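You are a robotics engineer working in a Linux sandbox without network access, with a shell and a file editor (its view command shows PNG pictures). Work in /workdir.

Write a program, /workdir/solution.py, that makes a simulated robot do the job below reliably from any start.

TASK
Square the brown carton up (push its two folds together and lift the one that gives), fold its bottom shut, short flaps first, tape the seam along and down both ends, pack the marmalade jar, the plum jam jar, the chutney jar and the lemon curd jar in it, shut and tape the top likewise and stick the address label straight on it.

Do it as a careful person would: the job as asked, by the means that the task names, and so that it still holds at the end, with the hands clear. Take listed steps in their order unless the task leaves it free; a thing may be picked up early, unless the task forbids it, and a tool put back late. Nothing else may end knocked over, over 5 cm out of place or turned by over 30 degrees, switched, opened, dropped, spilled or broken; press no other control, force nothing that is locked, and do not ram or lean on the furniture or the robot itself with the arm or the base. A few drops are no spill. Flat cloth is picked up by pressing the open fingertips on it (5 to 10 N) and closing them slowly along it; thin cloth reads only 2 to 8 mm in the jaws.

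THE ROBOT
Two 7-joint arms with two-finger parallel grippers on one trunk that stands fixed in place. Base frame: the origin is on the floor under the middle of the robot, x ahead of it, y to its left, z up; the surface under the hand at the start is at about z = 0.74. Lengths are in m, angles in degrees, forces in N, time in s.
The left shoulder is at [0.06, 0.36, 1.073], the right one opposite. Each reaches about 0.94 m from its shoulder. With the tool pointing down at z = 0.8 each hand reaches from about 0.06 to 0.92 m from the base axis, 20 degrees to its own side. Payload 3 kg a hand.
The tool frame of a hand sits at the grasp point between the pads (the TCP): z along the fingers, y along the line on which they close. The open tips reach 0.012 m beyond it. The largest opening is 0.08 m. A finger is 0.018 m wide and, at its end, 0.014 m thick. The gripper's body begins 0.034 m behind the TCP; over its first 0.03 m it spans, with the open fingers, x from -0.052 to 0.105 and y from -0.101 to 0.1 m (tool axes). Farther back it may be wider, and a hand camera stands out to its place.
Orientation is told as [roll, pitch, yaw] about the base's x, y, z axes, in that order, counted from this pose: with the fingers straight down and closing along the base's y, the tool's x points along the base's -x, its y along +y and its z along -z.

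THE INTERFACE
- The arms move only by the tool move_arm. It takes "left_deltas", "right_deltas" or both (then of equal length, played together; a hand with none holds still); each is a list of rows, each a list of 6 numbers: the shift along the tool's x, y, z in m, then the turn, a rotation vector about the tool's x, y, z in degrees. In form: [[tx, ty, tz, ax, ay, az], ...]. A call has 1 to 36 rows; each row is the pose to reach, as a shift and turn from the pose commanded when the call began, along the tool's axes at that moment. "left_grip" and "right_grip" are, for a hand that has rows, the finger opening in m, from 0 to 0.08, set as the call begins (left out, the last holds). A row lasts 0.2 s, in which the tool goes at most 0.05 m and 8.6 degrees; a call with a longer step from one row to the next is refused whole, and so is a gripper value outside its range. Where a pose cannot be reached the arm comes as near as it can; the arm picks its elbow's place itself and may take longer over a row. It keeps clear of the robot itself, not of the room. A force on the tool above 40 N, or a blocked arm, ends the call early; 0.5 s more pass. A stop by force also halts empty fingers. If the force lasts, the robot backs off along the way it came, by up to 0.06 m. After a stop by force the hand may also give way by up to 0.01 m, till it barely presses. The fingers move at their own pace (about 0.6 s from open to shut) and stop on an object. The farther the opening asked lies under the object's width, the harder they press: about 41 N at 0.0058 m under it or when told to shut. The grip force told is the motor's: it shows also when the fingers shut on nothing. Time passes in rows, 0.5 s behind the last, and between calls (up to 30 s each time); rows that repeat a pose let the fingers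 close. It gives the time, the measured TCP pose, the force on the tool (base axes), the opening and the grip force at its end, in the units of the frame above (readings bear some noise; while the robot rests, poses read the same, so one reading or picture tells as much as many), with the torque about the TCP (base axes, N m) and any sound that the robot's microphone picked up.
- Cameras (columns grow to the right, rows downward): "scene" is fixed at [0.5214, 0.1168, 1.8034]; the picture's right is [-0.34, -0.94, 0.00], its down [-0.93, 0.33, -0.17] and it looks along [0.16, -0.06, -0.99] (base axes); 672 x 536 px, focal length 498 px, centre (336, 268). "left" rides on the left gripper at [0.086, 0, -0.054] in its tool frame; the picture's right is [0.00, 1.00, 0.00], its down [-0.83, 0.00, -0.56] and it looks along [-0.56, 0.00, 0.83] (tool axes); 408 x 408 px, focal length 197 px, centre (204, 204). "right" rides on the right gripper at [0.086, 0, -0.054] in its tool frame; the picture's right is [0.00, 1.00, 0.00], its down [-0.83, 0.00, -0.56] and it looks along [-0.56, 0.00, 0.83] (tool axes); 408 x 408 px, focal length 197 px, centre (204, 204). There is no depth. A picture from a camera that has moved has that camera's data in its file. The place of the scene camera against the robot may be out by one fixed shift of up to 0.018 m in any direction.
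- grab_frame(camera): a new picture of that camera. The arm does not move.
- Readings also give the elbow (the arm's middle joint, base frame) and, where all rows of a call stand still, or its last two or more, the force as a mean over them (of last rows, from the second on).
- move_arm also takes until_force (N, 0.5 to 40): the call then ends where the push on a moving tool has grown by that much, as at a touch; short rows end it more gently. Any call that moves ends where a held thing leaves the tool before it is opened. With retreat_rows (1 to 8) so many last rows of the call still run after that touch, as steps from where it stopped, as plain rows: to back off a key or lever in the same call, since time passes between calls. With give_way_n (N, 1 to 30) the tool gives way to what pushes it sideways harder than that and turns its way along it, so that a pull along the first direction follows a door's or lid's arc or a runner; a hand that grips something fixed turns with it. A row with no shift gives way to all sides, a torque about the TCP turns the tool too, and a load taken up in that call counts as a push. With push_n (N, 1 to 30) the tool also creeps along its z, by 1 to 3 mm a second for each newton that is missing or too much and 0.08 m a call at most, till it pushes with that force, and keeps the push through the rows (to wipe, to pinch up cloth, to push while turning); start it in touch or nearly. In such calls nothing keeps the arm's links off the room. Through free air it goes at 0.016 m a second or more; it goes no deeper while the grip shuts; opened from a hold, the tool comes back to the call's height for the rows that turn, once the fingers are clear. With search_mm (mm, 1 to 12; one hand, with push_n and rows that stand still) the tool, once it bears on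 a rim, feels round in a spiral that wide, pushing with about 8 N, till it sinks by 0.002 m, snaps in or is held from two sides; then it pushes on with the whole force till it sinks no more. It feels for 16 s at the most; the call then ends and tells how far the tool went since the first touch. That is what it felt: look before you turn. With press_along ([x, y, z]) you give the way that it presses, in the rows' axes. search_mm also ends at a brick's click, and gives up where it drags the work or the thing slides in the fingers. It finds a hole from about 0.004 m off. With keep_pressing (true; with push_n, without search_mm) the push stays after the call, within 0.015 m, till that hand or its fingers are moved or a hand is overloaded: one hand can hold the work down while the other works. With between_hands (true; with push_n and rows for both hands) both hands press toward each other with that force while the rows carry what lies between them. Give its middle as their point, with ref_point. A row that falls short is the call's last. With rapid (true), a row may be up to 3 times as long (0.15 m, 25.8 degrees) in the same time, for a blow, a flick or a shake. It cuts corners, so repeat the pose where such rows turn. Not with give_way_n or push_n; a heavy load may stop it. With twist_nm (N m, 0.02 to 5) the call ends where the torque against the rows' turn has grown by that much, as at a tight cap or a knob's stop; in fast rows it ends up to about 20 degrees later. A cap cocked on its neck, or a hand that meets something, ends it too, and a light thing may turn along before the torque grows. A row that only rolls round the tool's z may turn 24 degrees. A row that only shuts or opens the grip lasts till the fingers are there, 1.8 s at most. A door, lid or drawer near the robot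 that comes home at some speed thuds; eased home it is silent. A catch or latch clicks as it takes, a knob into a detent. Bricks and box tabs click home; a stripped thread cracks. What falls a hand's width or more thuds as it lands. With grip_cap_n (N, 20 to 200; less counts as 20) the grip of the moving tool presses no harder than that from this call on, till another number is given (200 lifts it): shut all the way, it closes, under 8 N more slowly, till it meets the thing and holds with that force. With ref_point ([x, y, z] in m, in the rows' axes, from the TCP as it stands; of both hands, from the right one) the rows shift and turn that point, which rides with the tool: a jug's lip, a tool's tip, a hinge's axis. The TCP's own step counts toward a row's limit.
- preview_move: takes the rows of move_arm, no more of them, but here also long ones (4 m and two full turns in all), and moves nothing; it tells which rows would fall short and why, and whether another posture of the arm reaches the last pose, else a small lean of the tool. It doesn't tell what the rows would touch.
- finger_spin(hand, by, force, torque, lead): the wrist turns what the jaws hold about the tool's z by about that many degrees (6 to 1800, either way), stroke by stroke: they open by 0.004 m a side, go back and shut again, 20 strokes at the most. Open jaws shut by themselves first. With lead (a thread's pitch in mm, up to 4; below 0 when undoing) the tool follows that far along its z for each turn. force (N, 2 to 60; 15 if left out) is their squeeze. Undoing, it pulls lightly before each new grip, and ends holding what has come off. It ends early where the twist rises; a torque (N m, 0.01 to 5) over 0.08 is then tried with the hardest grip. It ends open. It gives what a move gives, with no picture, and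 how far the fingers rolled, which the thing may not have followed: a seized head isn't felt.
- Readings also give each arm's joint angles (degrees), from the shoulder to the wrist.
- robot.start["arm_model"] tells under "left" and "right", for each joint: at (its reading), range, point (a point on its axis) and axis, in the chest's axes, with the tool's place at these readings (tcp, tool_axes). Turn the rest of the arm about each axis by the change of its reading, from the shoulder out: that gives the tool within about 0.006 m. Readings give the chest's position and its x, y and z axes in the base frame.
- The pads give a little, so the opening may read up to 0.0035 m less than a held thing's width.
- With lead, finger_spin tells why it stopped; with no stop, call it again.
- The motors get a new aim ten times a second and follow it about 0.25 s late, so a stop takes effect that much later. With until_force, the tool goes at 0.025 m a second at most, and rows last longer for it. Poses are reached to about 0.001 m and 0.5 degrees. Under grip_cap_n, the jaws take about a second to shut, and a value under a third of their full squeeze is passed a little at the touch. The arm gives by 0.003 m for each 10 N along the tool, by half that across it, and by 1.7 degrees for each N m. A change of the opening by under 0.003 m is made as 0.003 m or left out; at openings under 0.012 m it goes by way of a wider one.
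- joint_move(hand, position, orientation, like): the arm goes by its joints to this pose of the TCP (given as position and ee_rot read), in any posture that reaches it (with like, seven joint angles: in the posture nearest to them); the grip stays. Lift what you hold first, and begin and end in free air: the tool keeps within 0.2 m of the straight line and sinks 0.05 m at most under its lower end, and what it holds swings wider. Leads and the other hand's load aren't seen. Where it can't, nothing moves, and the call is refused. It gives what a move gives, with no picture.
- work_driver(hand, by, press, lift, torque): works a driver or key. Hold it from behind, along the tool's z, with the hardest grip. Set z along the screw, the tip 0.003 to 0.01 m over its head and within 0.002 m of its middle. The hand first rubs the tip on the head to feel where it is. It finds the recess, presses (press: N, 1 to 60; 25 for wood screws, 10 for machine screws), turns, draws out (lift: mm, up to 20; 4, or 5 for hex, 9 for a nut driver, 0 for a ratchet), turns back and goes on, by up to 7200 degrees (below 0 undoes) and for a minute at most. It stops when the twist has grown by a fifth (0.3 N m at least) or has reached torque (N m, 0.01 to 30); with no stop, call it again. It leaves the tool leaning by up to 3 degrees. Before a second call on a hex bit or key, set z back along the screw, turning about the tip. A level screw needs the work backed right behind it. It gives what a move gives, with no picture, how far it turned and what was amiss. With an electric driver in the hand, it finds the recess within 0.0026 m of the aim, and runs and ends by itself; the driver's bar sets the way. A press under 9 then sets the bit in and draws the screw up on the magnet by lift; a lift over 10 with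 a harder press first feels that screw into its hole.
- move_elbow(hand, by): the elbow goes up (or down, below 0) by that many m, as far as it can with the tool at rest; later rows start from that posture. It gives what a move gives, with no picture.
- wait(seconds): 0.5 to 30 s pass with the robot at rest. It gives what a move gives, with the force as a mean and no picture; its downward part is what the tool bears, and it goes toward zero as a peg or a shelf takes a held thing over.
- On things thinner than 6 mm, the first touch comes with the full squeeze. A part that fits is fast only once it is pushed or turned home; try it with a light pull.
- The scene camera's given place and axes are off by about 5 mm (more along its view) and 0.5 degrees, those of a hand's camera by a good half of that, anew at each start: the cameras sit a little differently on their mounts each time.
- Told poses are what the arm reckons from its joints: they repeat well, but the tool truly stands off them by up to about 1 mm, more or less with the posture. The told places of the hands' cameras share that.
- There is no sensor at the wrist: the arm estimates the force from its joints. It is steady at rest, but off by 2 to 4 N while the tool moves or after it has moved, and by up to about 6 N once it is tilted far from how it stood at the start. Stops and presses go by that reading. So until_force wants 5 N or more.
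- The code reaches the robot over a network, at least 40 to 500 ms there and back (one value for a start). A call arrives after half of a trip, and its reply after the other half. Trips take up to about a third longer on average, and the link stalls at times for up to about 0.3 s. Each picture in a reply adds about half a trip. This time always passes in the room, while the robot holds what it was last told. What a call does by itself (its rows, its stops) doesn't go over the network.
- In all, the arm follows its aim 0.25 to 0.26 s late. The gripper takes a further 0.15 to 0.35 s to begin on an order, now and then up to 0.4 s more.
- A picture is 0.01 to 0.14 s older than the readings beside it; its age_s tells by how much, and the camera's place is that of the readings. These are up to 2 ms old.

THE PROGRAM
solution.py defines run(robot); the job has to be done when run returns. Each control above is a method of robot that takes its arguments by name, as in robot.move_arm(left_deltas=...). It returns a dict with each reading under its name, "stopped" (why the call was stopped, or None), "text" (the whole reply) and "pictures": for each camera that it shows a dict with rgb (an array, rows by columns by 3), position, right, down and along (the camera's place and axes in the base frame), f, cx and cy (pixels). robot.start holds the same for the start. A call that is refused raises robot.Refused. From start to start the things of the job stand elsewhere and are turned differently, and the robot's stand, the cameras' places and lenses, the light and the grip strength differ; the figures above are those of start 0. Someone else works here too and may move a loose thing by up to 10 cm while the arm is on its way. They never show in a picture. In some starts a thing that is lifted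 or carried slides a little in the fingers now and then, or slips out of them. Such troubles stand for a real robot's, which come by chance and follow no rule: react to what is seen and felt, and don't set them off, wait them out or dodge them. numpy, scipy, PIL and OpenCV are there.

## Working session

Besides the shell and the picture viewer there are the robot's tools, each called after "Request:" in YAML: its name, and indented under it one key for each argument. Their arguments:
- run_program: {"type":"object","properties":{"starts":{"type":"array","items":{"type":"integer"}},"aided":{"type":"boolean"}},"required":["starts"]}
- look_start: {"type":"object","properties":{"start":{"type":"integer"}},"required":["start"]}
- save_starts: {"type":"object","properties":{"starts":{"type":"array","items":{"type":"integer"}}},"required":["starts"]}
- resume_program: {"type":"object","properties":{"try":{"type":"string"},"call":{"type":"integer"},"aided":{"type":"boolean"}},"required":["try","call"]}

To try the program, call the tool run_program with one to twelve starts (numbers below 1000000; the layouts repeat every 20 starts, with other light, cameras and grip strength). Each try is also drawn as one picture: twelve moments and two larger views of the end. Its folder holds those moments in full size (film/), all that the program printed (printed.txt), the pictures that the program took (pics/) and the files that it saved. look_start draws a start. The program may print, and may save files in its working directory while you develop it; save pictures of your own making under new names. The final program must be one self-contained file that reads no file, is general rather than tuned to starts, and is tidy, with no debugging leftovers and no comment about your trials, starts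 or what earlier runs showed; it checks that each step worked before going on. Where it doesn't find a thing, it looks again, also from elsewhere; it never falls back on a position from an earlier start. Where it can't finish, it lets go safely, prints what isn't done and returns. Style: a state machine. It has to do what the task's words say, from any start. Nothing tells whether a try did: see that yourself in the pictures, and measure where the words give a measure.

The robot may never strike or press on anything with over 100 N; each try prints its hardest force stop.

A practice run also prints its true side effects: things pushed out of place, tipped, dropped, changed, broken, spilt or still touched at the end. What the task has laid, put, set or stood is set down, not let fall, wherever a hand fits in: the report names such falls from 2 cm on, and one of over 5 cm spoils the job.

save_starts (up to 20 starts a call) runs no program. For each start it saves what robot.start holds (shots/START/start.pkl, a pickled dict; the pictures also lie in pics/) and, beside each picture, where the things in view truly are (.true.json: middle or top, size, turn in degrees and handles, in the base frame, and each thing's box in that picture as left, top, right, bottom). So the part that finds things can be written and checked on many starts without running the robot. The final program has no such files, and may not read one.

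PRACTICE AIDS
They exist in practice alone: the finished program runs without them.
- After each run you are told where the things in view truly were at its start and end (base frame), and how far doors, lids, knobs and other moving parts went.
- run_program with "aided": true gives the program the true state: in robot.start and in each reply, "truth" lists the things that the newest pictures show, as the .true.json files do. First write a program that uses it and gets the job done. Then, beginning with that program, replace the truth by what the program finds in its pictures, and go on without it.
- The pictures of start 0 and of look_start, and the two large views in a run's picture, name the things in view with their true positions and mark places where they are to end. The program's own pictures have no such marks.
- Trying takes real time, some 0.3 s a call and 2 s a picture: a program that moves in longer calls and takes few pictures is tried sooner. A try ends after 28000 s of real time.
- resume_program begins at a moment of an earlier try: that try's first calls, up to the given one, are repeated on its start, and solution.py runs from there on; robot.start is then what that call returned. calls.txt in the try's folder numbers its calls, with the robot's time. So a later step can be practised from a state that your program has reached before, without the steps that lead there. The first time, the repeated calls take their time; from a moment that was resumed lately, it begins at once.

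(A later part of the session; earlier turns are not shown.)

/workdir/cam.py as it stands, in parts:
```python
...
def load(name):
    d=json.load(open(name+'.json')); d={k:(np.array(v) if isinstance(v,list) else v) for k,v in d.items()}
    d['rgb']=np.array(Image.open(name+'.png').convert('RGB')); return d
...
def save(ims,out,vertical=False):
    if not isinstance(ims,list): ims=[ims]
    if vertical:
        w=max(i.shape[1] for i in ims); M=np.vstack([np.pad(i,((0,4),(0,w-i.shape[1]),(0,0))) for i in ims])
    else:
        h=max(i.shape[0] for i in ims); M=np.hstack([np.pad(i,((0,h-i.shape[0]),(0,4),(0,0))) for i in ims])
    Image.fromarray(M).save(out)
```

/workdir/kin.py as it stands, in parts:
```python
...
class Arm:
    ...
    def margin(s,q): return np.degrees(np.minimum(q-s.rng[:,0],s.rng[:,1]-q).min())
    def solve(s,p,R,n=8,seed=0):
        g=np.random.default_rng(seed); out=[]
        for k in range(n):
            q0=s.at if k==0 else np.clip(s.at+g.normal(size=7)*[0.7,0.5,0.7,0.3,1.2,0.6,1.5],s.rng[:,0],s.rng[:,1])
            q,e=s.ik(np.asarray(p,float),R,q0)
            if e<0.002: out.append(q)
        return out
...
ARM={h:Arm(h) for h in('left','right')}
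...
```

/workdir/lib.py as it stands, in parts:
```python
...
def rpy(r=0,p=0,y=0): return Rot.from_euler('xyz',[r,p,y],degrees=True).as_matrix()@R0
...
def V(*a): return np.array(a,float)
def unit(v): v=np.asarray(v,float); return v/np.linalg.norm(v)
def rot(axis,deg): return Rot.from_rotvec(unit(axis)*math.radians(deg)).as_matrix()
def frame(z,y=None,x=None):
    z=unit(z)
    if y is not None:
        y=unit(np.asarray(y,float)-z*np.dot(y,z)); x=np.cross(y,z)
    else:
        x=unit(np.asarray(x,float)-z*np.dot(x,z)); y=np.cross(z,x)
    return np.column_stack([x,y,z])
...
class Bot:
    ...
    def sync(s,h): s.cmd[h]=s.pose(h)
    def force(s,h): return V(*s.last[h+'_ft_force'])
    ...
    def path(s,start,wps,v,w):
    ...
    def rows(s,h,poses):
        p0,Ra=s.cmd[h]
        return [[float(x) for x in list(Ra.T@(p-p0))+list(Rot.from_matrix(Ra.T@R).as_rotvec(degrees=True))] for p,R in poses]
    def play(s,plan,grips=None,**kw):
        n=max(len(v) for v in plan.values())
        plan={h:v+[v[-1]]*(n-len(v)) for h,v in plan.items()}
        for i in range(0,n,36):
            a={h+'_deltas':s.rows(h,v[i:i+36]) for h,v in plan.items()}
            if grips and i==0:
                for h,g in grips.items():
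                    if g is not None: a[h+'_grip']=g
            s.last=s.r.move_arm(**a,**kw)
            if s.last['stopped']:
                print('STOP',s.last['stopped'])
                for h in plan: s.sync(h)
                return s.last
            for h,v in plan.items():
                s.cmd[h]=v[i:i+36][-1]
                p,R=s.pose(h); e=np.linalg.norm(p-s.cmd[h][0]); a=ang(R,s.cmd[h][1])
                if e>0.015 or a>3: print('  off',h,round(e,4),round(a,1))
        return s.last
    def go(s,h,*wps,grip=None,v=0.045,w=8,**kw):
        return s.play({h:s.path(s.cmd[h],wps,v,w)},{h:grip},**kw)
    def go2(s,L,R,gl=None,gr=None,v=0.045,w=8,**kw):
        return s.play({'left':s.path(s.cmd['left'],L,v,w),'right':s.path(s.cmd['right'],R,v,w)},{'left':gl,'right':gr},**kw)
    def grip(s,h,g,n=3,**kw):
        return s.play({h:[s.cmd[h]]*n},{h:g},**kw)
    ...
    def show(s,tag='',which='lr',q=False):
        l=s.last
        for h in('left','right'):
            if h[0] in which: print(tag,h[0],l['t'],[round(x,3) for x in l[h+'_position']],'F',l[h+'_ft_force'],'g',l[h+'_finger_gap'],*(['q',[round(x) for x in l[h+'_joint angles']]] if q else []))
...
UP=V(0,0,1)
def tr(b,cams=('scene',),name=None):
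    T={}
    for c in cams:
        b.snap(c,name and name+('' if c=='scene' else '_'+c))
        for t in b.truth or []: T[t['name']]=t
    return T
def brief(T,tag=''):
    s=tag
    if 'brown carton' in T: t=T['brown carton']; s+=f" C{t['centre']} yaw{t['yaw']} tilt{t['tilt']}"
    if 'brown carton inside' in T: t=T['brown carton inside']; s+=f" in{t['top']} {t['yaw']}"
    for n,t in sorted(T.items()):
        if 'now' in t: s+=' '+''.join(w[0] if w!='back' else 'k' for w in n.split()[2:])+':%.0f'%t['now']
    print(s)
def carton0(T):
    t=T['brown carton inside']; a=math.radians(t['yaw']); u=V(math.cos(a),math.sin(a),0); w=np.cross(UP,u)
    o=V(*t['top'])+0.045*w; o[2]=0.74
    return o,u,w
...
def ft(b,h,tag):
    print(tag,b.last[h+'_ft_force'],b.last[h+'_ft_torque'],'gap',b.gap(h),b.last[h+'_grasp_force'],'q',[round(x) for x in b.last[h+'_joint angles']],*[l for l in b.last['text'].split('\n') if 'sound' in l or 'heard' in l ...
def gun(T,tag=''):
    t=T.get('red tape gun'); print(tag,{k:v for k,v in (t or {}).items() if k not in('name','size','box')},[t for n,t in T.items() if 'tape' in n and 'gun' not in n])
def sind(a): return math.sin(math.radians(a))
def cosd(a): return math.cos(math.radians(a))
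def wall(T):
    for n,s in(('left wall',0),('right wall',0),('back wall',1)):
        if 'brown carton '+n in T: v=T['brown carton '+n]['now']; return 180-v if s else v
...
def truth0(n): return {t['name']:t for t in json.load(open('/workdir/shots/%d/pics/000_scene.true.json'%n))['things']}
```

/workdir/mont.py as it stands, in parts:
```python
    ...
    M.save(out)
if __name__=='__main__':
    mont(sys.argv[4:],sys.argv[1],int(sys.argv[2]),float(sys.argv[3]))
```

```bash
cd /workdir; cat > maps.py <<'EOF'
import json,glob,numpy as np,cv2
from lib import *
def things(n):
    T={}
    for f in sorted(glob.glob('shots/%d/pics/*.true.json'%n)):
        for t in json.load(open(f))['things']: T[t['name']]=t
    return T
if __name__=='__main__':
    ims=[]
    for n in range(20):
        T=things(n); im=np.full((250,320,3),255,np.uint8)
        P=lambda p:(int(130-p[1]*200),int(245-p[0]*200))
        def rect(c,sx,sy,yaw,col):
            u=V(cosd(yaw),sind(yaw)); w=V(-u[1],u[0]); c=V(*c[:2])
            cv2.polylines(im,[np.array([P(c+a*u*sx/2+b*w*sy/2) for a,b in((1,1),(1,-1),(-1,-1),(-1,1))])],True,col,1)
        for k,t in T.items():
            if 'size' in t and 'centre' in t and 'yaw' in t and k!='brown carton':
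                rect(t['centre'],*t['size'][:2],t['yaw'],(255,0,0) if 'red' in k else (0,0,0))
        if 'brown carton inside' in T:
            o,u,w=carton0(T); rect(o+0.075*u,.36,.253,T['brown carton inside']['yaw'],(160,100,0)); cv2.circle(im,P(o-.105*u-.127*w),3,(160,100,0),-1)
            print(n,o.round(2)[:2],T['brown carton inside']['yaw'],[(k[:9],t['centre'][:2],t.get('yaw')) for k,t in T.items() if k in('red tray','red tape gun','carton leaflet','address label')])
        for y in(.36,-.36): cv2.circle(im,P((.06,y)),12,(0,0,255),1)
        cv2.line(im,P((0,0)),P((1.2,0)),(200,200,200),1);cv2.line(im,P((.5,1)),P((.5,-1)),(200,200,200),1)
        cv2.putText(im,str(n),(3,15),0,.5,(0,0,0),1); im[:,-1]=0; im[-1]=0; ims.append(im)
    Image.fromarray(np.vstack([np.hstack(ims[i:i+5]) for i in range(0,20,5)])).save('v/a.png')
EOF
python3 maps.py
```

```text
0 [ 0.7  -0.18] -79.0 [('address l', [0.847, 0.098], -85.0), ('red tray', [0.651, 0.187], -107.0)]
1 [ 0.55 -0.15] -115.0 [('address l', [0.64, 0.129], -93.0), ('red tray', [0.471, 0.159], 111.0)]
2 [ 0.52 -0.14] -103.0 [('address l', [0.596, 0.075], -64.0), ('red tray', [0.414, 0.103], -3.0), ('carton le', [0.823, -0.265], -74.0)]
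3 [ 0.54 -0.19] -95.0 [('address l', [0.663, 0.131], -120.0), ('carton le', [0.863, -0.251], -88.0)]
4 [ 0.54 -0.23] -104.0 [('address l', [0.653, 0.034], -96.0)]
5 [ 0.5  -0.19] -77.0 [('address l', [0.644, 0.118], -87.0), ('carton le', [0.861, -0.288], -82.0)]
6 [ 0.42 -0.14] -90.0 [('address l', [0.539, 0.115], -90.0), ('carton le', [0.76, -0.215], -90.0), ('red tray', [0.365, 0.105], -90.0), ('red tape ', [0.44, -0.535], 10.0)]
7 [ 0.52 -0.22] -73.0 [('address l', [0.598, 0.05], -78.0), ('red tray', [0.409, 0.092], 169.0)]
8 [ 0.44 -0.16] -99.0 [('address l', [0.606, 0.144], -81.0), ('carton le', [0.816, -0.249], -94.0)]
9 [ 0.44 -0.14] -98.0 [('address l', [0.528, 0.059], -86.0), ('carton le', [0.795, -0.147], -87.0)]
10 [ 0.47 -0.17] -109.0 [('address l', [0.534, 0.095], -87.0), ('carton le', [0.767, -0.27], -104.0), ('red tape ', [0.442, -0.535], 17.0)]
11 [ 0.38 -0.29] 2.0 [('address l', [0.563, 0.066], -97.0), ('red tape ', [0.451, -0.537], -14.0), ('carton le', [0.807, -0.223], -85.0)]
12 [ 0.4 -0.2] -84.0 [('address l', [0.559, 0.031], -90.0), ('carton le', [0.787, -0.169], -96.0), ('red tape ', [0.442, -0.523], 14.0)]
13 [ 0.52 -0.04] -106.0 [('address l', [0.651, 0.201], -80.0), ('red tray', [0.463, 0.309], -101.0)]
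14 [ 0.49 -0.13] -74.0 [('address l', [0.6, 0.134], -105.0), ('red tray', [0.419, 0.211], 72.0), ('carton le', [0.833, -0.14], -93.0)]
15 [ 0.42 -0.14] -90.0 [('address l', [0.539, 0.115], -90.0), ('carton le', [0.76, -0.215], -90.0)]
16 [ 0.45 -0.21] -76.0 [('address l', [0.54, -0.004], -97.0), ('carton le', [0.798, -0.32], -91.0)]
17 [ 0.39 -0.24] -100.0 [('address l', [0.541, 0.006], -85.0), ('red tray', [0.361, -0.002], 87.0), ('carton le', [0.791, -0.358], -82.0)]
18 [ 0.41 -0.19] -98.0 [('address l', [0.547, 0.102], -98.0), ('carton le', [0.783, -0.201], -91.0)]
19 [ 0.51 -0.11] -58.0 [('address l', [0.612, 0.106], -102.0), ('carton le', [0.854, -0.162], -82.0)]
```

View /workdir/v/a.png

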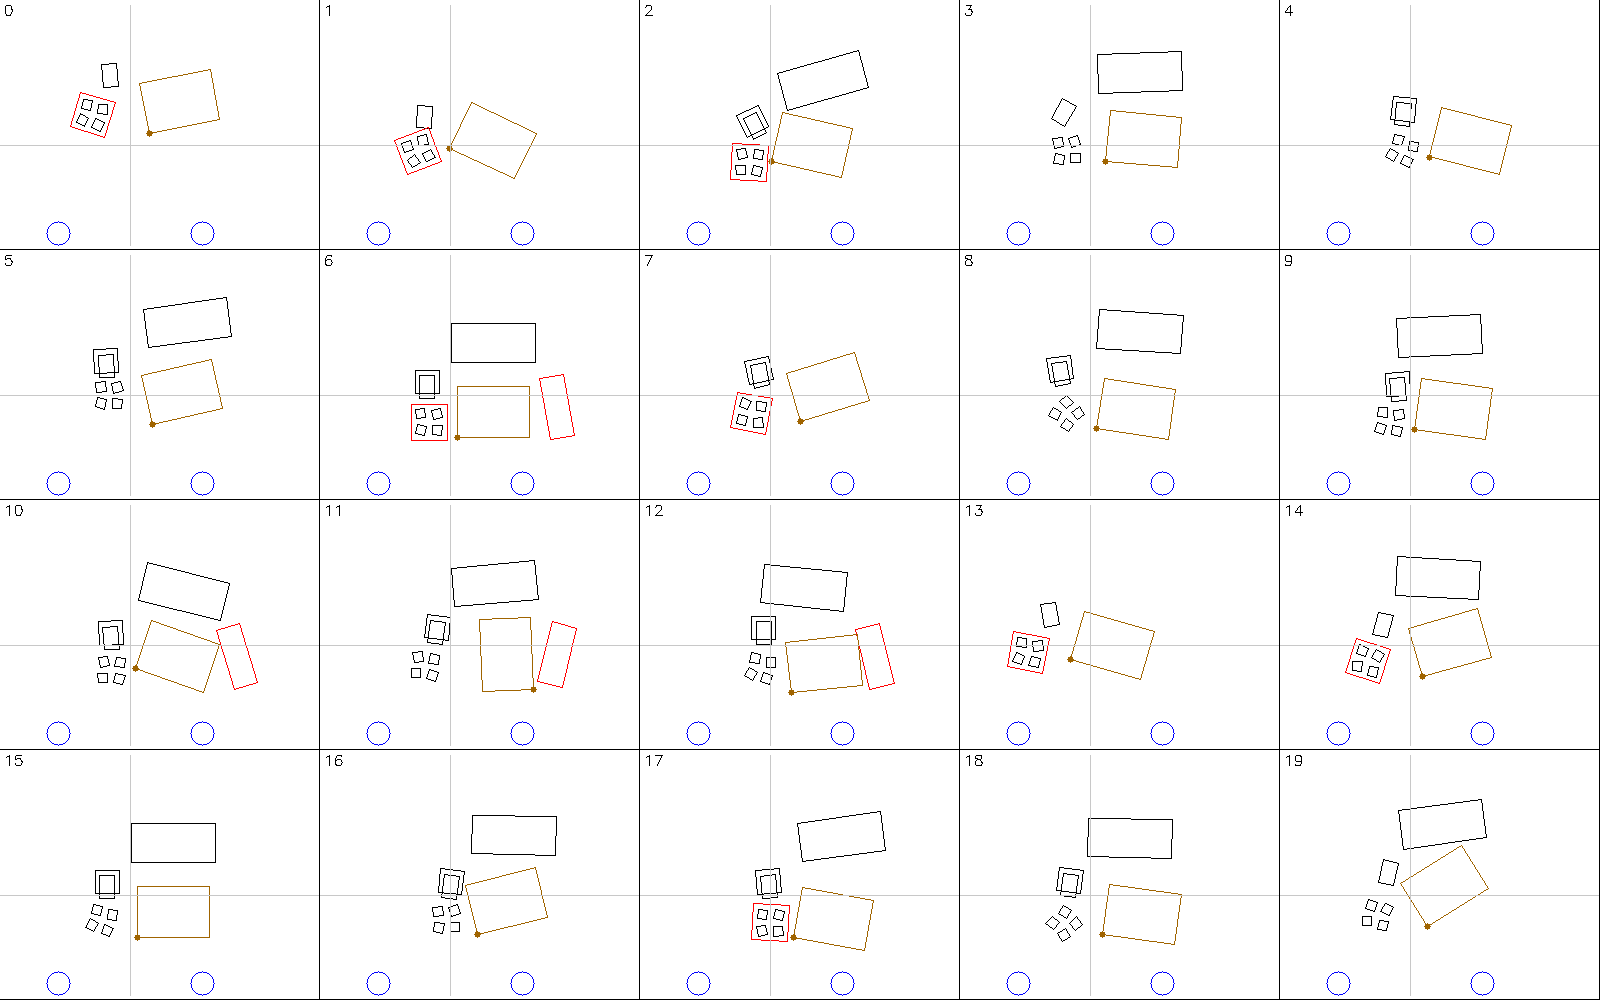

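```bash
cd /workdir; cat > t1.py <<'EOF'
from kin import *
import sys
# pinch pose feasibility: margin (deg) for tool pitch 55, azimuth az, camera to the left
for h in('left','right'):
  for (x,y) in((.3,-.15),(.3,-.3),(.4,-.15),(.4,-.3),(.5,-.15),(.5,-.3),(.6,-.25)):
    s=''
    for az in(-60,-45,-30,-15,0,15,30,45,60):
        d=V(cosd(az),sind(az),0); best=-1
        for sg in (1,-1):
            R=frame(z=d*sind(55)-UP*cosd(55),x=sg*np.cross(UP,d))
            qs=ARM[h].solve(V(x,y,.885),R,n=3)
            best=max([best]+[ARM[h].margin(q) for q in qs])
        s+='%4d'%best
    print(h,x,y,s)
print(np.degrees(ARM['left'].rng).round())
EOF
time python3 t1.py
```

```text
left 0.3 -0.15    7  26  39  42  47  55  62  59  57
left 0.3 -0.3   25  43  60  61  56  50  42  27  -1
left 0.4 -0.15   14  20  37  49  53  60  63  58  52
left 0.4 -0.3   26  39  60  58  54  47  38  -1  -1
left 0.5 -0.15   22  19  32  54  63  63  58  52  44
left 0.5 -0.3   36  43  52  51  48  40  24  -1  -1
left 0.6 -0.25   32  42  47  48  46  40  25  -1  -1
right 0.3 -0.15   22  15   8   7   1  -1  -1  -1   1
right 0.3 -0.3   -1   4   5  -1  -1  -1  -1  -1   5
right 0.4 -0.15   31  24  18  22  12  11  -1   8  11
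right 0.4 -0.3   12  10   4   2   0  -1   5  10  15
right 0.5 -0.15   43  36  30  27  26  12   7  19  31
right 0.5 -0.3   27  22  19  19  -1  -1  19  23  22
right 0.6 -0.25   48  42  38  34  16  11  22  38  40
[[-164.  164.]
 [ -99.   99.]
 [-164.  164.]
 [   6.  174.]
 [-164.  164.]
 [ -33.  179.]
 [-209.  119.]]
real	0m9.770s
user	0m9.818s
sys	0m0.068s
```

```bash
cd /workdir; sed -n 10,22p runs/017_start5/calls.txt
python3 - <<'EOF'
s=open('lib.py').read()
s=s.replace("print('  off',h,round(e,4),round(a,1))","print('  off',h,round(e,4),round(a,1),s.last['text'].split('\\n')[0][:200])")
open('lib.py','w').write(s)
EOF
cat > solution.py <<'EOF'
import sys,os,time,pickle
sys.path.insert(0,'/workdir')
from lib import *
def run(robot):
    b=Bot(robot)
    o,u,w=carton0(truth0(5))
    o=V(.516,-.275,.74); th=61.3; h=0.15*sind(th)+0.005
    b.go('right',([.45,-.62,1.1],rpy()))
    c=o+u*(0.15*cosd(th)-.105+.05)
    def RP(t,az):
        d=w*cosd(az)+u*sind(az); return frame(z=d*sind(t)-UP*cosd(t),x=np.cross(UP,d))
    R0=RP(62,25); P=c-0.110*w+UP*(h+0.020); d=unit(R0[:,2]*V(1,1,0))
    b.go('left',(P-0.07*d+0.1*UP,RP(30,25)),(P-0.07*d+0.01*UP,R0),grip=0.08); b.show('pre','l',1)
    b.go('left',(P,R0),v=0.02); b.grip('left',0,5); ft(b,'left','pinch'); brief(tr(b,name='pinch'),'pinch')
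    def tip(a):
        e=np.interp(a,[0,60,90],[20,25,5]); lw,lz=-0.177-.06*cosd(e),h+.06*sind(e)
        return c-u*.1*min(a/70,1)+w*(0.127-0.19*min(a/70,1)+lw*cosd(a)+lz*sind(a))+UP*(-lw*sind(a)+lz*cosd(a)+0.006*(1-a/90)),rot(u,-(a+np.interp(a,[0,60,90],[0,0,-25])))@R0
    for a0,a1 in((0,30),(30,60),(60,90)):
        b.go('left',*[tip(a) for a in np.linspace(a0,a1,7)[1:]]); ft(b,'left',a1); brief(tr(b,name='t%d'%a1),'t%d'%a1)
    b.grip('left',0.04,4); b.go('left',(b.cmd['left'][0]-0.15*b.cmd['left'][1][:,2],None)); T=tr(b,('scene','left'),'stand'); brief(T,'stand')
    for n,t in T.items():
        if 'bottom flap' in n: print(n,t['pivot'],t['axis'],t['handles'])
EOF
python3 -c "
from lib import *
u=V(0,-1,0);w=V(1,0,0);print(rot(u,-90)@UP)"
```

```text
10 14.2 s grab_frame
11 18.3 s move_arm
12 18.3 s grab_frame
13 22.4 s move_arm
14 26.6 s move_arm
15 26.6 s grab_frame
16 29.3 s move_arm
17 30.7 s move_arm
18 33.3 s move_arm
19 33.3 s grab_frame
20 34.9 s move_arm
21 35.0 s grab_frame
22 36.1 s move_arm
[1.00000000e+00 0.00000000e+00 2.22044605e-16]
```

Request:
resume_program:
  try: "017_start5"
  call: 15
  aided: true

```text
start 5: the program ran to its end; ended at 45 s after 15 calls; force stops 0; side effects: none; picture: runs/018_start5/film.png
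truly, at the start (base frame, m): brown carton middle [0.498, -0.186, 0.742], turned -77.0 degrees; marmalade jar middle [0.458, 0.146, 0.771], turned -103.0 degrees; brown carton inside top [0.454, -0.196, 0.818], turned -77.0 degrees; plum jam jar middle [0.456, 0.064, 0.771], turned -94.0 degrees; chutney jar middle [0.54, 0.145, 0.771], turned -85.0 degrees; lemon curd jar middle [0.538, 0.063, 0.771], turned -76.0 degrees; address label middle [0.644, 0.118, 0.815], turned -87.0 degrees; brown carton back top flap middle [0.617, -0.312, 0.751], turned to 0.0 degrees (shut 90.0, open 0.0); carton leaflet middle [0.861, -0.288, 0.873], turned -82.0 degrees; brown carton right top flap middle [0.62, -0.343, 0.744], turned to -0.0 degrees (shut 90.0, open 0.0); brown carton back wall middle [0.531, -0.332, 0.751], turned to 178.0 degrees (shut 90.0, open 0.0); label feeder middle [0.67, 0.12, 0.777], turned -87.0 degrees; brown carton front top flap middle [0.584, -0.166, 0.742], turned to 0.0 degrees (shut 90.0, open 0.0); brown carton right wall middle [0.538, -0.362, 0.744], turned to 2.0 degrees (shut 90.0, open 0.0); brown carton left top flap middle [0.574, -0.138, 0.748], turned to 0.0 degrees (shut 90.0, open 0.0); brown carton left wall middle [0.491, -0.156, 0.748], turned to 2.0 degrees (shut 90.0, open 0.0)
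truly, at the end (base frame, m): brown carton middle [0.516, -0.275, 0.742], turned -77.0 degrees; address label middle [0.644, 0.118, 0.815], turned -87.0 degrees; brown carton back top flap middle [0.619, -0.325, 0.877], turned to 0.1 degrees (shut 90.0, open 0.0); brown carton left top flap middle [0.583, -0.187, 0.81], turned to 0.0 degrees (shut 90.0, open 0.0); brown carton back wall middle [0.532, -0.345, 0.877], turned to 118.7 degrees (shut 90.0, open 0.0); brown carton left wall middle [0.5, -0.206, 0.81], turned to 61.3 degrees (shut 90.0, open 0.0); brown carton back bottom flap middle [0.446, -0.365, 0.877], turned to 0.0 degrees (shut 90.0, open 0.0); brown carton right bottom flap middle [0.465, -0.433, 0.808], turned to 0.0 degrees (shut 90.0, open 0.0); red tape gun middle [0.54, -0.528, 0.769], turned 3.0 degrees; brown carton left bottom flap middle [0.417, -0.226, 0.81], turned to -0.0 degrees (shut 90.0, open 0.0); brown carton right wall middle [0.548, -0.414, 0.809], turned to 61.3 degrees (shut 90.0, open 0.0); brown carton front top flap middle [0.602, -0.255, 0.742], turned to 0.1 degrees (shut 90.0, open 0.0); carton leaflet middle [0.861, -0.288, 0.873], turned -82.0 degrees; brown carton right top flap middle [0.631, -0.395, 0.808], turned to -0.0 degrees (shut 90.0, open 0.0); label feeder middle [0.67, 0.12, 0.777], turned -87.0 degrees; brown carton front bottom flap middle [0.429, -0.295, 0.742], turned to 0.2 degrees (shut 90.0, open 0.0)
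truly, parts that move: brown carton back top flap turns from 90 (shut) to 0 (open) degrees: 0 at the start, 0 to 0.1 on the way, 0.1 at the end; brown carton right top flap turns from 90 (shut) to 0 (open) degrees: -0 at the start, -0 to -0 on the way, -0 at the end; brown carton back wall turns from 90 (shut) to 0 (open) degrees: 178 at the start, 53.8 to 178 on the way, 118.7 at the end; brown carton front top flap turns from 90 (shut) to 0 (open) degrees: 0 at the start, 0 to 0.1 on the way, 0.1 at the end; brown carton right wall turns from 90 (shut) to 0 (open) degrees: 2 at the start, 2 to 126.2 on the way, 61.3 at the end; brown carton left top flap turns from 90 (shut) to 0 (open) degrees: 0 at the start, 0 to 0 on the way, 0 at the end; brown carton left wall turns from 90 (shut) to 0 (open) degrees: 2 at the start, 2 to 126.2 on the way, 61.3 at the end; brown carton left bottom flap turns from 90 (shut) to 0 (open) degrees: -0 at the start, -0 to -0 on the way, -0 at the end
  off left 0.0498 17.7 t: 30.1
pre l 30.1 [0.344, -0.302, 0.956] F [-0.9, -1.0, -1.2] g 0.0796 q [63, 31, 11, 99, -67, 48, 16]
  off left 0.0293 18.0 t: 31.4
  off left 0.0296 17.9 t: 34.0
pinch [-1.3, 0.0, -1.1] [-0.1, -0.07, 0.09] gap 0.0 14.2 q [60, 39, 9, 90, -68, 44, 13]
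pinch C[0.516, -0.275, 0.742] yaw-77.0 tilt0 kbf:0 ktf:0 kw:119 fbf:0 ftf:0 lbf:-0 ltf:0 lw:61 rbf:0 rtf:-0 rw:61
  off left 0.0317 17.9 t: 36.3
30 [0.3, -0.6, -1.2] [-0.01, 0.09, 0.06] gap 0.0 14.1 q [37, 32, 26, 90, -29, 46, -19]
t30 C[0.516, -0.275, 0.742] yaw-77.0 tilt0 kbf:0 ktf:0 kw:119 fbf:0 ftf:0 lbf:-0 ltf:0 lw:61 rbf:0 rtf:-0 rw:61
  off left 0.0311 18.1 t: 38.4
60 [-1.5, -1.5, -0.1] [0.1, -0.22, 0.15] gap 0.0 13.8 q [20, 40, 37, 78, -2, 63, -36]
t60 C[0.516, -0.275, 0.742] yaw-77.0 tilt0 kbf:0 ktf:0 kw:119 fbf:0 ftf:0 lbf:-0 ltf:0 lw:61 rbf:0 rtf:-0 rw:61
  off left 0.0186 17.9 t: 40.7
90 [-2.1, -0.7, -0.5] [0.06, -0.11, 0.21] gap 0.0 14.0 q [18, 50, 35, 70, -1, 65, -43]
t90 C[0.516, -0.275, 0.742] yaw-77.0 tilt0 kbf:0 ktf:0 kw:119 fbf:0 ftf:0 lbf:-0 ltf:0 lw:61 rbf:0 rtf:-0 rw:61
  off left 0.0194 18.0 t: 43.0
  off left 0.058 18.0 t: 44.4
stand C[0.516, -0.275, 0.742] yaw-77.0 tilt0 kbf:0 ktf:0 kw:119 fbf:0 ftf:0 lbf:-0 ltf:0 lw:61 rbf:0 rtf:-0 rw:61
brown carton back bottom flap [0.483, -0.357, 0.877] [0.23, -0.97, 0.0] [[0.424, -0.405, 0.877]]
brown carton right bottom flap [0.503, -0.425, 0.808] [-0.11, 0.47, -0.88] [[0.434, -0.429, 0.787]]
brown carton left bottom flap [0.454, -0.217, 0.81] [0.11, -0.47, 0.88] [[0.391, -0.244, 0.831]]
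brown carton front bottom flap [0.466, -0.287, 0.742] [-0.23, 0.97, 0.0] [[0.393, -0.269, 0.742]]
```

```bash
cd /workdir; cat > solution.py <<'EOF'
import sys,os,time,pickle,re
sys.path.insert(0,'/workdir')
from lib import *
def run(robot):
    b=Bot(robot)
    o,u,w=carton0(truth0(5))
    o=V(.516,-.275,.74); th=61.3; h=0.15*sind(th)+0.005
    b.show('s','lr',1)
    c=o+u*(0.15*cosd(th)-.105+.05)
    def RP(t,az):
        d=w*cosd(az)+u*sind(az); return frame(z=d*sind(t)-UP*cosd(t),x=np.cross(UP,d))
    for az in(25,0):
        R0=RP(62,az); P=c-0.110*w+UP*(h+0.020); d=unit(R0[:,2]*V(1,1,0))
        r=robot.preview_move(left_deltas=b.rows('left',[(P-0.07*d+0.1*UP,RP(30,az)),(P-0.07*d+0.01*UP,R0),(P,R0)]))
        print(list(r.keys()),r['text'])
    R0=RP(62,25); d=unit(R0[:,2]*V(1,1,0))
    b.go('left',(P-0.07*d+0.1*UP,RP(30,25)),(P-0.07*d+0.01*UP,R0),grip=0.08); print(b.last['text'],list(b.last.keys()))
EOF
```

```text
(no output)
```

Request:
resume_program:
  try: "018_start5"
  call: 16

```text
start 5: the program ran to its end; ended at 30 s after 3 calls; force stops 0; side effects: none; picture: runs/019_start5/film.png
truly, at the start (base frame, m): brown carton middle [0.498, -0.186, 0.742], turned -77.0 degrees; marmalade jar middle [0.458, 0.146, 0.771], turned -103.0 degrees; brown carton inside top [0.454, -0.196, 0.818], turned -77.0 degrees; plum jam jar middle [0.456, 0.064, 0.771], turned -94.0 degrees; chutney jar middle [0.54, 0.145, 0.771], turned -85.0 degrees; lemon curd jar middle [0.538, 0.063, 0.771], turned -76.0 degrees; address label middle [0.644, 0.118, 0.815], turned -87.0 degrees; brown carton back top flap middle [0.617, -0.312, 0.751], turned to 0.0 degrees (shut 90.0, open 0.0); carton leaflet middle [0.861, -0.288, 0.873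], turned -82.0 degrees; brown carton right top flap middle [0.62, -0.343, 0.744], turned to -0.0 degrees (shut 90.0, open 0.0); brown carton back wall middle [0.531, -0.332, 0.751], turned to 178.0 degrees (shut 90.0, open 0.0); label feeder middle [0.67, 0.12, 0.777], turned -87.0 degrees; brown carton front top flap middle [0.584, -0.166, 0.742], turned to 0.0 degrees (shut 90.0, open 0.0); brown carton right wall middle [0.538, -0.362, 0.744], turned to 2.0 degrees (shut 90.0, open 0.0); brown carton left top flap middle [0.574, -0.138, 0.748], turned to 0.0 degrees (shut 90.0, open 0.0); brown carton left wall middle [0.491, -0.156, 0.748], turned to 2.0 degrees (shut 90.0, open 0.0)
truly, at the end (base frame, m): plum jam jar middle [0.456, 0.064, 0.771], turned -94.0 degrees; lemon curd jar middle [0.538, 0.063, 0.771], turned -76.0 degrees; address label middle [0.644, 0.118, 0.815], turned -87.0 degrees; brown carton back bottom flap middle [0.446, -0.365, 0.877], turned to 0.0 degrees (shut 90.0, open 0.0); brown carton left bottom flap middle [0.417, -0.226, 0.81], turned to -0.0 degrees (shut 90.0, open 0.0); brown carton back wall middle [0.532, -0.345, 0.877], turned to 118.7 degrees (shut 90.0, open 0.0); brown carton front bottom flap middle [0.429, -0.295, 0.742], turned to 0.2 degrees (shut 90.0, open 0.0); brown carton right bottom flap middle [0.465, -0.433, 0.808], turned to 0.0 degrees (shut 90.0, open 0.0); brown carton left wall middle [0.5, -0.206, 0.81], turned to 61.3 degrees (shut 90.0, open 0.0); brown carton right wall middle [0.548, -0.414, 0.809], turned to 61.3 degrees (shut 90.0, open 0.0); brown carton back top flap middle [0.619, -0.325, 0.877], turned to 0.1 degrees (shut 90.0, open 0.0); brown carton left top flap middle [0.583,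 -0.187, 0.81], turned to 0.0 degrees (shut 90.0, open 0.0); brown carton right top flap middle [0.631, -0.395, 0.808], turned to -0.0 degrees (shut 90.0, open 0.0); red tape gun middle [0.54, -0.528, 0.769], turned 3.0 degrees; yellow tea towel middle [0.688, -0.787, 0.768], its own corners [[0.685, -0.83, 0.741], [0.656, -0.908, 0.741], [0.738, -0.792, 0.741], [0.734, -0.653, 0.741]], 19% lying open
truly, parts that move: brown carton back top flap turns from 90 (shut) to 0 (open) degrees: 0 at the start, 0 to 0.1 on the way, 0.1 at the end; brown carton right top flap turns from 90 (shut) to 0 (open) degrees: -0 at the start, -0 to -0 on the way, -0 at the end; brown carton back wall turns from 90 (shut) to 0 (open) degrees: 178 at the start, 118.7 to 178 on the way, 118.7 at the end; brown carton front top flap turns from 90 (shut) to 0 (open) degrees: 0 at the start, 0 to 0 on the way, 0 at the end; brown carton right wall turns from 90 (shut) to 0 (open) degrees: 2 at the start, 2 to 61.3 on the way, 61.3 at the end; brown carton left top flap turns from 90 (shut) to 0 (open) degrees: 0 at the start, 0 to 0 on the way, 0 at the end; brown carton left wall turns from 90 (shut) to 0 (open) degrees: 2 at the start, 2 to 61.3 on the way, 61.3 at the end; brown carton left bottom flap turns from 90 (shut) to 0 (open) degrees: -0 at the start, -0 to -0 on the way, -0 at the end
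s l 27.9 [0.478, -0.101, 1.017] F [-1.6, 0.6, -1.4] g 0.0 q [29, 17, 21, 106, -7, 58, -25]
s r 27.9 [0.45, -0.621, 1.099] F [-0.8, 0.2, -0.5] g 0.0 q [-10, -16, -22, 130, -6, 65, -29]
['stopped', 'text', 'left hand would fall short', 'pictures'] left hand would fall short: row 2, 3 (row 2: the arm would meet the other arm; short by 0.051 m and 18.0 degrees; another posture of the arm reaches the last pose)
['stopped', 'text', 'left hand would fall short', 'pictures'] left hand would fall short: row 1, 2, 3 (row 1: the arm would meet the other arm; short by 0.004 m and 0.0 degrees; another posture of the arm reaches the last pose)
  off left 0.0501 18.0 t: 30.2
t: 30.2
left_position: [0.3449, -0.3025, 0.9567]
left_ee_rot: [44.0, 0.0, -101.8]
left_ft_force: [0.1, -0.8, -1.6]
left_ft_torque: [-0.11, -0.08, 0.1]
left_finger_gap: 0.0796
left_grasp_force: 0.1
left_joint angles: [63.0, 31.3, 11.3, 98.5, -66.6, 47.4, 16.2]
left_elbow: [0.1521, 0.1448, 1.301]
left hand out of reach, approached as far as the arm can: row 8 (row 8: the arm would meet the other arm; short by 0.006 m and 2.0 degrees)
right_position: [0.4503, -0.62, 1.099]
right_ee_rot: [0.2, 0.3, 0.1]
right_ft_force: [-0.8, 0.6, -0.6]
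right_ft_torque: [-0.3, -0.06, 0.2]
right_finger_gap: 0.0
right_grasp_force: 20.1
right_joint angles: [-9.9, -15.7, -22.1, 130.3, -6.4, 64.8, -28.6]
right_elbow: [0.0431, -0.3881, 1.3979]
left joints allow a turn about the tool's z of: [220.0, -100.0]
chest position: [0.0001, -0.0003, 1.073]
chest axes: [[1.0, 0.0, -0.0001], [0.0, 1.0, 0.0002], [0.0001, -0.0002, 1.0]] ['stopped', 'text', 't', 'left_position', 'left_ee_rot', 'left_ft_force', 'left_ft_torque', 'left_finger_gap', 'left_grasp_force', 'left_joint angles', 'left_elbow', 'left hand out of reach, approached as far as the arm can', 'right_position', 'right_ee_rot', 'right_ft_force', 'right_ft_torque', 'right_finger_gap', 'right_grasp_force', 'right_joint angles', 'right_elbow', "left joints allow a turn about the tool's z of", 'chest position', 'chest axes', 'pictures']
```

```bash
cd /workdir
python3 - <<'EOF'
s=open('lib.py').read()
s=s.replace("""                s.cmd[h]=v[i:i+36][-1]
""","""                s.cmd[h]=v[i:i+36][-1]
                short=[x for k,x in s.last.items() if k.startswith(h+' hand out of reach')]
                if short: print('  SHORT',h,short[0])
""").replace("print('  off',h,round(e,4),round(a,1),s.last['text'].split('\\n')[0][:200])","print('  off',h,round(e,4),round(a,1))\n                if short and (e>0.003 or a>1): s.sync(h)")
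s+='''
def axes(yaw): u=V(cosd(yaw),sind(yaw),0); return u,np.cross(UP,u)
def flatpose(T):
    t=T['brown carton']; return V(t['centre'][0],t['centre'][1],.74),t['yaw']
'''
open('lib.py','w').write(s)
EOF
cat > steps.py <<'EOF'
from lib import *
def lean(u,t): return frame(z=-UP*cosd(t)+u*sind(t),x=u)
def square(b,o,yaw0,W,yaw1,top=120):
    u,w=axes(yaw0); A0=o-.105*u; M0=o+.075*u
    def L(s,z): R=lean(u,5); return A0+s*u+UP*z-R@V(.009,0,.012),R
    def Rr(s,z): R=lean(u,4); return A0+s*u+UP*z-R@V(-.009,0,.005),R
    b.go2([L(-.007,.15),L(-.007,.02)],[Rr(.367,.15),Rr(.367,.03)],0,0)
    b.go2([L(-.007,.002)],[Rr(.367,.009)],v=0.01)
    b.go2([L(.005,.002),L(.005,.006),L(.009,.006)],[Rr(.355,.009),Rr(.355,.028),Rr(.351,.028)],v=0.004)
    def both(a,rho,k,f,lift):
        u,w=axes(yaw0+(yaw1-yaw0)*f); M=M0+(W-M0)*f
        ab=.21*(u*cosd(rho)-UP*sind(rho)); bc=.15*(u*cosd(a-rho)+UP*sind(a-rho))
        A=M-u*((ab+bc)@u)/2+UP*(.0045+lift-ab[2]); C=A+ab+bc; d=unit(C-A)
        Rl,Rq=lean(u,max(5,a-rho-27)),lean(u,max(4,math.degrees(math.asin(d[2]))))
        return (A+d*(k/2-.002*min(1,a/60))-UP*.001-Rl@V(.009,0,.012),Rl),(C-d*(k/2-.003*min(1,a/60))-Rq@V(-.009,0,.005),Rq)
    def seq(P): b.go2([p[0] for p in P],[p[1] for p in P],v=.02,w=6)
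    rho=lambda a:np.interp(a,[8,25,60,76,120,140],[1,2,4,8,28,40])
    seq([both(a,rho(a),np.interp(a,[8,20,40,80],[.018,.012,.008,.004]),np.interp(a,[50,top],[0,1]),0) for a in [10,12,14,16,18,20,23,26,29,32]+list(range(36,top+1,4))])
    brief(tr(b),'top')
    seq([both(a,np.interp(a,[55,76,120,140],[1,6,28,40]),0,1,0) for a in range(top-4,54,-4)])
    u,w=axes(yaw1); pl,Rl=b.cmd['left']; pr,Rq=b.cmd['right']
    b.go2([(pl-.02*u+.02*UP,Rl),(pl-.05*u+.25*UP,rpy(0,0,yaw1+90))],[(pr+.02*u+.02*UP,Rq),(pr+.08*u+.15*UP,lean(u,0)),([.45,-.6,1.1],rpy())])
def tipup(b,o,yaw,th,dest,az=20):
    u,w=axes(yaw); h=0.15*sind(th)+0.005
    c=o+u*(0.15*cosd(th)-.105+.055); M=o+u*.075*cosd(th)
    def RP(t):
        d=w*cosd(az)+u*sind(az); return frame(z=d*sind(t)-UP*cosd(t),x=np.cross(UP,d))
    R0=RP(62); P=c-0.110*w+UP*(h+0.020); d=unit(R0[:,2]*V(1,1,0))
    b.go('left',(P-0.07*d+0.1*UP,RP(30)),(P-0.07*d+0.01*UP,R0),grip=0.08)
    b.go('left',(P,R0),v=0.02); b.grip('left',0,5); ft(b,'left','pinch'); brief(tr(b,name='pinch'),'pinch')
    def tip(a):
        e=np.interp(a,[0,60,90],[20,25,5]); lw,lz=-0.177-.06*cosd(e),h+.06*sind(e); f=min(a/70,1)
        return c+(dest-M)*f+w*(0.127-(.127+h/2)*f+lw*cosd(a)+lz*sind(a))+UP*(-lw*sind(a)+lz*cosd(a)+0.006*(1-a/90)),rot(u,-(a+np.interp(a,[0,60,90],[0,0,-25])))@R0
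    for a0,a1 in((0,45),(45,70),(70,90)):
        b.go('left',*[tip(a) for a in np.linspace(a0,a1,8)[1:]]); ft(b,'left',a1); brief(tr(b,name='t%d'%a1),'t%d'%a1)
    b.grip('left',0.04,4); b.go('left',(b.cmd['left'][0]-0.12*b.cmd['left'][1][:,2],None))
EOF
cat > solution.py <<'EOF'
import sys
sys.path.insert(0,'/workdir')
from steps import *
def run(robot):
    b=Bot(robot); T={t['name']:t for t in robot.start['truth']}
    o,yaw=flatpose(T); W=V(.52,-.22,.74)
    square(b,o,yaw,W,-115)
    T=tr(b,name='rest'); brief(T,'rest'); o,yaw=flatpose(T)
    tipup(b,o,yaw,wall(T),W)
    T=tr(b,('scene','left'),'stand'); brief(T,'stand')
    for n,t in T.items():
        if 'bottom flap' in n: print(n,t['pivot'],t['axis'],t['handles'])
EOF
```

```text
(no output)
```

Request:
run_program:
  starts: [5]
  aided: true

```text
start 5: the program ran to its end; ended at 46 s after 22 calls; force stops 0; side effects: none; picture: runs/020_start5/film.png
truly, at the start (base frame, m): brown carton middle [0.498, -0.186, 0.742], turned -77.0 degrees; marmalade jar middle [0.458, 0.146, 0.771], turned -103.0 degrees; brown carton inside top [0.454, -0.196, 0.818], turned -77.0 degrees; plum jam jar middle [0.456, 0.064, 0.771], turned -94.0 degrees; chutney jar middle [0.54, 0.145, 0.771], turned -85.0 degrees; lemon curd jar middle [0.538, 0.063, 0.771], turned -76.0 degrees; address label middle [0.644, 0.118, 0.815], turned -87.0 degrees; brown carton back top flap middle [0.617, -0.312, 0.751], turned to 0.0 degrees (shut 90.0, open 0.0); carton leaflet middle [0.861, -0.288, 0.873], turned -82.0 degrees; brown carton right top flap middle [0.62, -0.343, 0.744], turned to -0.0 degrees (shut 90.0, open 0.0); brown carton back wall middle [0.531, -0.332, 0.751], turned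 to 178.0 degrees (shut 90.0, open 0.0); label feeder middle [0.67, 0.12, 0.777], turned -87.0 degrees; brown carton front top flap middle [0.584, -0.166, 0.742], turned to 0.0 degrees (shut 90.0, open 0.0); brown carton right wall middle [0.538, -0.362, 0.744], turned to 2.0 degrees (shut 90.0, open 0.0); brown carton left top flap middle [0.574, -0.138, 0.748], turned to 0.0 degrees (shut 90.0, open 0.0); brown carton left wall middle [0.491, -0.156, 0.748], turned to 2.0 degrees (shut 90.0, open 0.0)
truly, at the end (base frame, m): brown carton middle [0.483, -0.149, 0.866], turned -123.0 degrees; brown carton back bottom flap middle [0.553, -0.285, 0.955], turned to 0.4 degrees (shut 90.0, open 0.0); brown carton left bottom flap middle [0.577, -0.128, 0.951], turned to 0.0 degrees (shut 90.0, open 0.0); brown carton front bottom flap middle [0.483, -0.149, 0.955], turned to -0.0 degrees (shut 90.0, open 0.0); brown carton right bottom flap middle [0.459, -0.306, 0.951], turned to -0.0 degrees (shut 90.0, open 0.0); brown carton back wall middle [0.554, -0.285, 0.866], turned to 120.3 degrees (shut 90.0, open 0.0); brown carton left wall middle [0.577, -0.128, 0.866], turned to 59.7 degrees (shut 90.0, open 0.0); brown carton right wall middle [0.459, -0.306, 0.866], turned to 59.7 degrees (shut 90.0, open 0.0); brown carton back top flap middle [0.553, -0.285, 0.778], turned to 1.6 degrees (shut 90.0, open 0.0); brown carton left top flap middle [0.578, -0.128, 0.782], turned to -0.9 degrees (shut 90.0, open 0.0); brown carton front top flap middle [0.484, -0.15, 0.778], turned to 0.9 degrees (shut 90.0, open 0.0); brown carton right top flap middle [0.46, -0.306, 0.782], turned to 1.2 degrees (shut 90.0, open 0.0); carton leaflet middle [0.861, -0.288, 0.873], turned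 -82.0 degrees; red tape gun middle [0.54, -0.528, 0.769], turned 3.0 degrees
truly, parts that move: brown carton back top flap turns from 90 (shut) to 0 (open) degrees: 0 at the start, 0 to 2.1 on the way, 1.6 at the end; brown carton right top flap turns from 90 (shut) to 0 (open) degrees: -0 at the start, -0 to 1.2 on the way, 1.2 at the end; brown carton back wall turns from 90 (shut) to 0 (open) degrees: 178 at the start, 58.8 to 178 on the way, 120.3 at the end; brown carton front top flap turns from 90 (shut) to 0 (open) degrees: 0 at the start, 0 to 2.8 on the way, 0.9 at the end; brown carton right wall turns from 90 (shut) to 0 (open) degrees: 2 at the start, 2 to 121.2 on the way, 59.7 at the end; brown carton left top flap turns from 90 (shut) to 0 (open) degrees: 0 at the start, -0.9 to 0 on the way, -0.9 at the end; brown carton left wall turns from 90 (shut) to 0 (open) degrees: 2 at the start, 2 to 121.2 on the way, 59.7 at the end; brown carton left bottom flap turns from 90 (shut) to 0 (open) degrees: 0 at the start, 0 to 0 on the way, 0 at the end
top C[0.519, -0.222, 0.792] yaw-115.0 tilt28 kbf:-0 ktf:-0 kw:59 fbf:0 ftf:-0 ltf:-0 lw:121 rbf:-0 rtf:-0 rw:121
rest C[0.534, -0.191, 0.742] yaw-115.0 tilt0 kbf:0 ktf:0 kw:122 ftf:0 ltf:0 lw:58
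pinch [-0.6, -2.5, -1.3] [-0.28, -0.14, 0.17] gap 0.0035 27.1 q [-5, 46, 61, 125, -153, 43, 34]
pinch C[0.546, -0.138, 0.785] yaw-121.0 tilt17 in[0.522, -0.136, 0.87] -121.0 kbf:-10 ktf:0 kw:150 ftf:3 ltf:-1 lw:30
45 [-0.4, -2.5, -1.4] [-0.01, 0.07, 0.16] gap 0.0035 26.7 q [-10, 48, 73, 105, -52, 44, -46]
t45 C[0.43, -0.12, 0.86] yaw-124.0 tilt69 kbf:-2 ktf:0 kw:123 fbf:0 ftf:2 ltf:-1 lw:57 rbf:-0
70 [-1.0, -1.5, -1.0] [0.06, -0.21, 0.12] gap 0.0035 27.1 q [1, 57, 70, 81, -40, 67, -56]
t70 C[0.43, -0.12, 0.883] yaw-124.0 tilt86 kbf:-2 ktf:0 kw:121 fbf:0 ftf:1 ltf:-1 lw:59
90 [-2.7, -3.1, 15.5] [0.24, -0.16, 0.24] gap 0.0035 26.9 q [23, 70, 62, 41, -39, 82, -68]
t90 C[0.486, -0.148, 0.878] yaw-124.0 tilt95 in[0.553, -0.191, 0.916] -124.0 kbf:3 ktf:2 kw:121 ftf:1 ltf:-1 lw:59
  SHORT left row 2 (row 2: the arm is stretched; short by 0.01 m and 0.0 degrees)
  off left 0.0506 0.4
stand C[0.483, -0.149, 0.866] yaw-123.0 tilt90 in[0.547, -0.191, 0.911] -123.0 kbf:0 ktf:2 kw:120 fbf:-0 ftf:1 lbf:0 ltf:-1 lw:60 rbf:-0 rtf:1 rw:60
brown carton back bottom flap [0.554, -0.285, 0.917] [-0.54, -0.84, 0.0] [[0.535, -0.314, 0.985]]
brown carton left bottom flap [0.577, -0.128, 0.913] [0.45, -0.89, 0.0] [[0.588, -0.15, 0.981]]
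brown carton front bottom flap [0.483, -0.149, 0.917] [0.54, 0.84, 0.0] [[0.502, -0.121, 0.985]]
brown carton right bottom flap [0.459, -0.306, 0.913] [-0.45, 0.89, 0.0] [[0.449, -0.285, 0.981]]
```

```bash
cd /workdir
cat >> steps.py <<'EOF'
def standpose(T,k='bottom'):
    f=V(*T['brown carton front %s flap'%k]['pivot']); g=V(*T['brown carton back %s flap'%k]['pivot'])
    a=unit(V(*T['brown carton front %s flap'%k]['axis'])*V(1,1,0)); c=(f+g)/2
    if a[1]>0: a=-a
    return c,a,np.cross(UP,a)
def shortpose(c,u,s,phi,r=.04,ln=20,off=0):
    """s=-1 left end, +1 right end; inner open finger pushes the flap"""
    inw=-s*u; R=frame(z=-UP*cosd(ln)+inw*sind(ln),y=-u)
    tip=c-UP*.004+s*u*.103+r*(inw*sind(phi)+UP*cosd(phi))+(.009+off)*(-inw*cosd(phi)+UP*sind(phi))
    return tip-R@V(0,s*.047,.005),R
EOF
cat > solution.py <<'EOF'
import sys
sys.path.insert(0,'/workdir')
from steps import *
def run(robot):
    b=Bot(robot); T=tr(b); c,u,w=standpose(T); print(c,u)
    def P(s,phi,**k): return shortpose(c,u,s,phi,**k)
    up=lambda q,d:(q[0]+UP*d,q[1])
    b.go('left',up(P(-1,0,off=.03),.12),grip=.08)
    b.go2([up(P(-1,0,off=.03),.12),P(-1,0,off=.025)],[up(P(1,0,off=.03),.12),P(1,0,off=.025)],.08,.08)
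    def arc(a0,a1):
        A=np.linspace(a0,a1,int(abs(a1-a0)/8)+2); b.go2([P(-1,a) for a in A],[P(1,a) for a in A],v=.008)
        print(a1,b.force('left'),b.force('right')); brief(tr(b,name='s%d'%a1),str(a1))
    arc(0,45); arc(45,90); arc(90,25); arc(25,130); arc(130,40)
EOF
```

```text
(no output)
```

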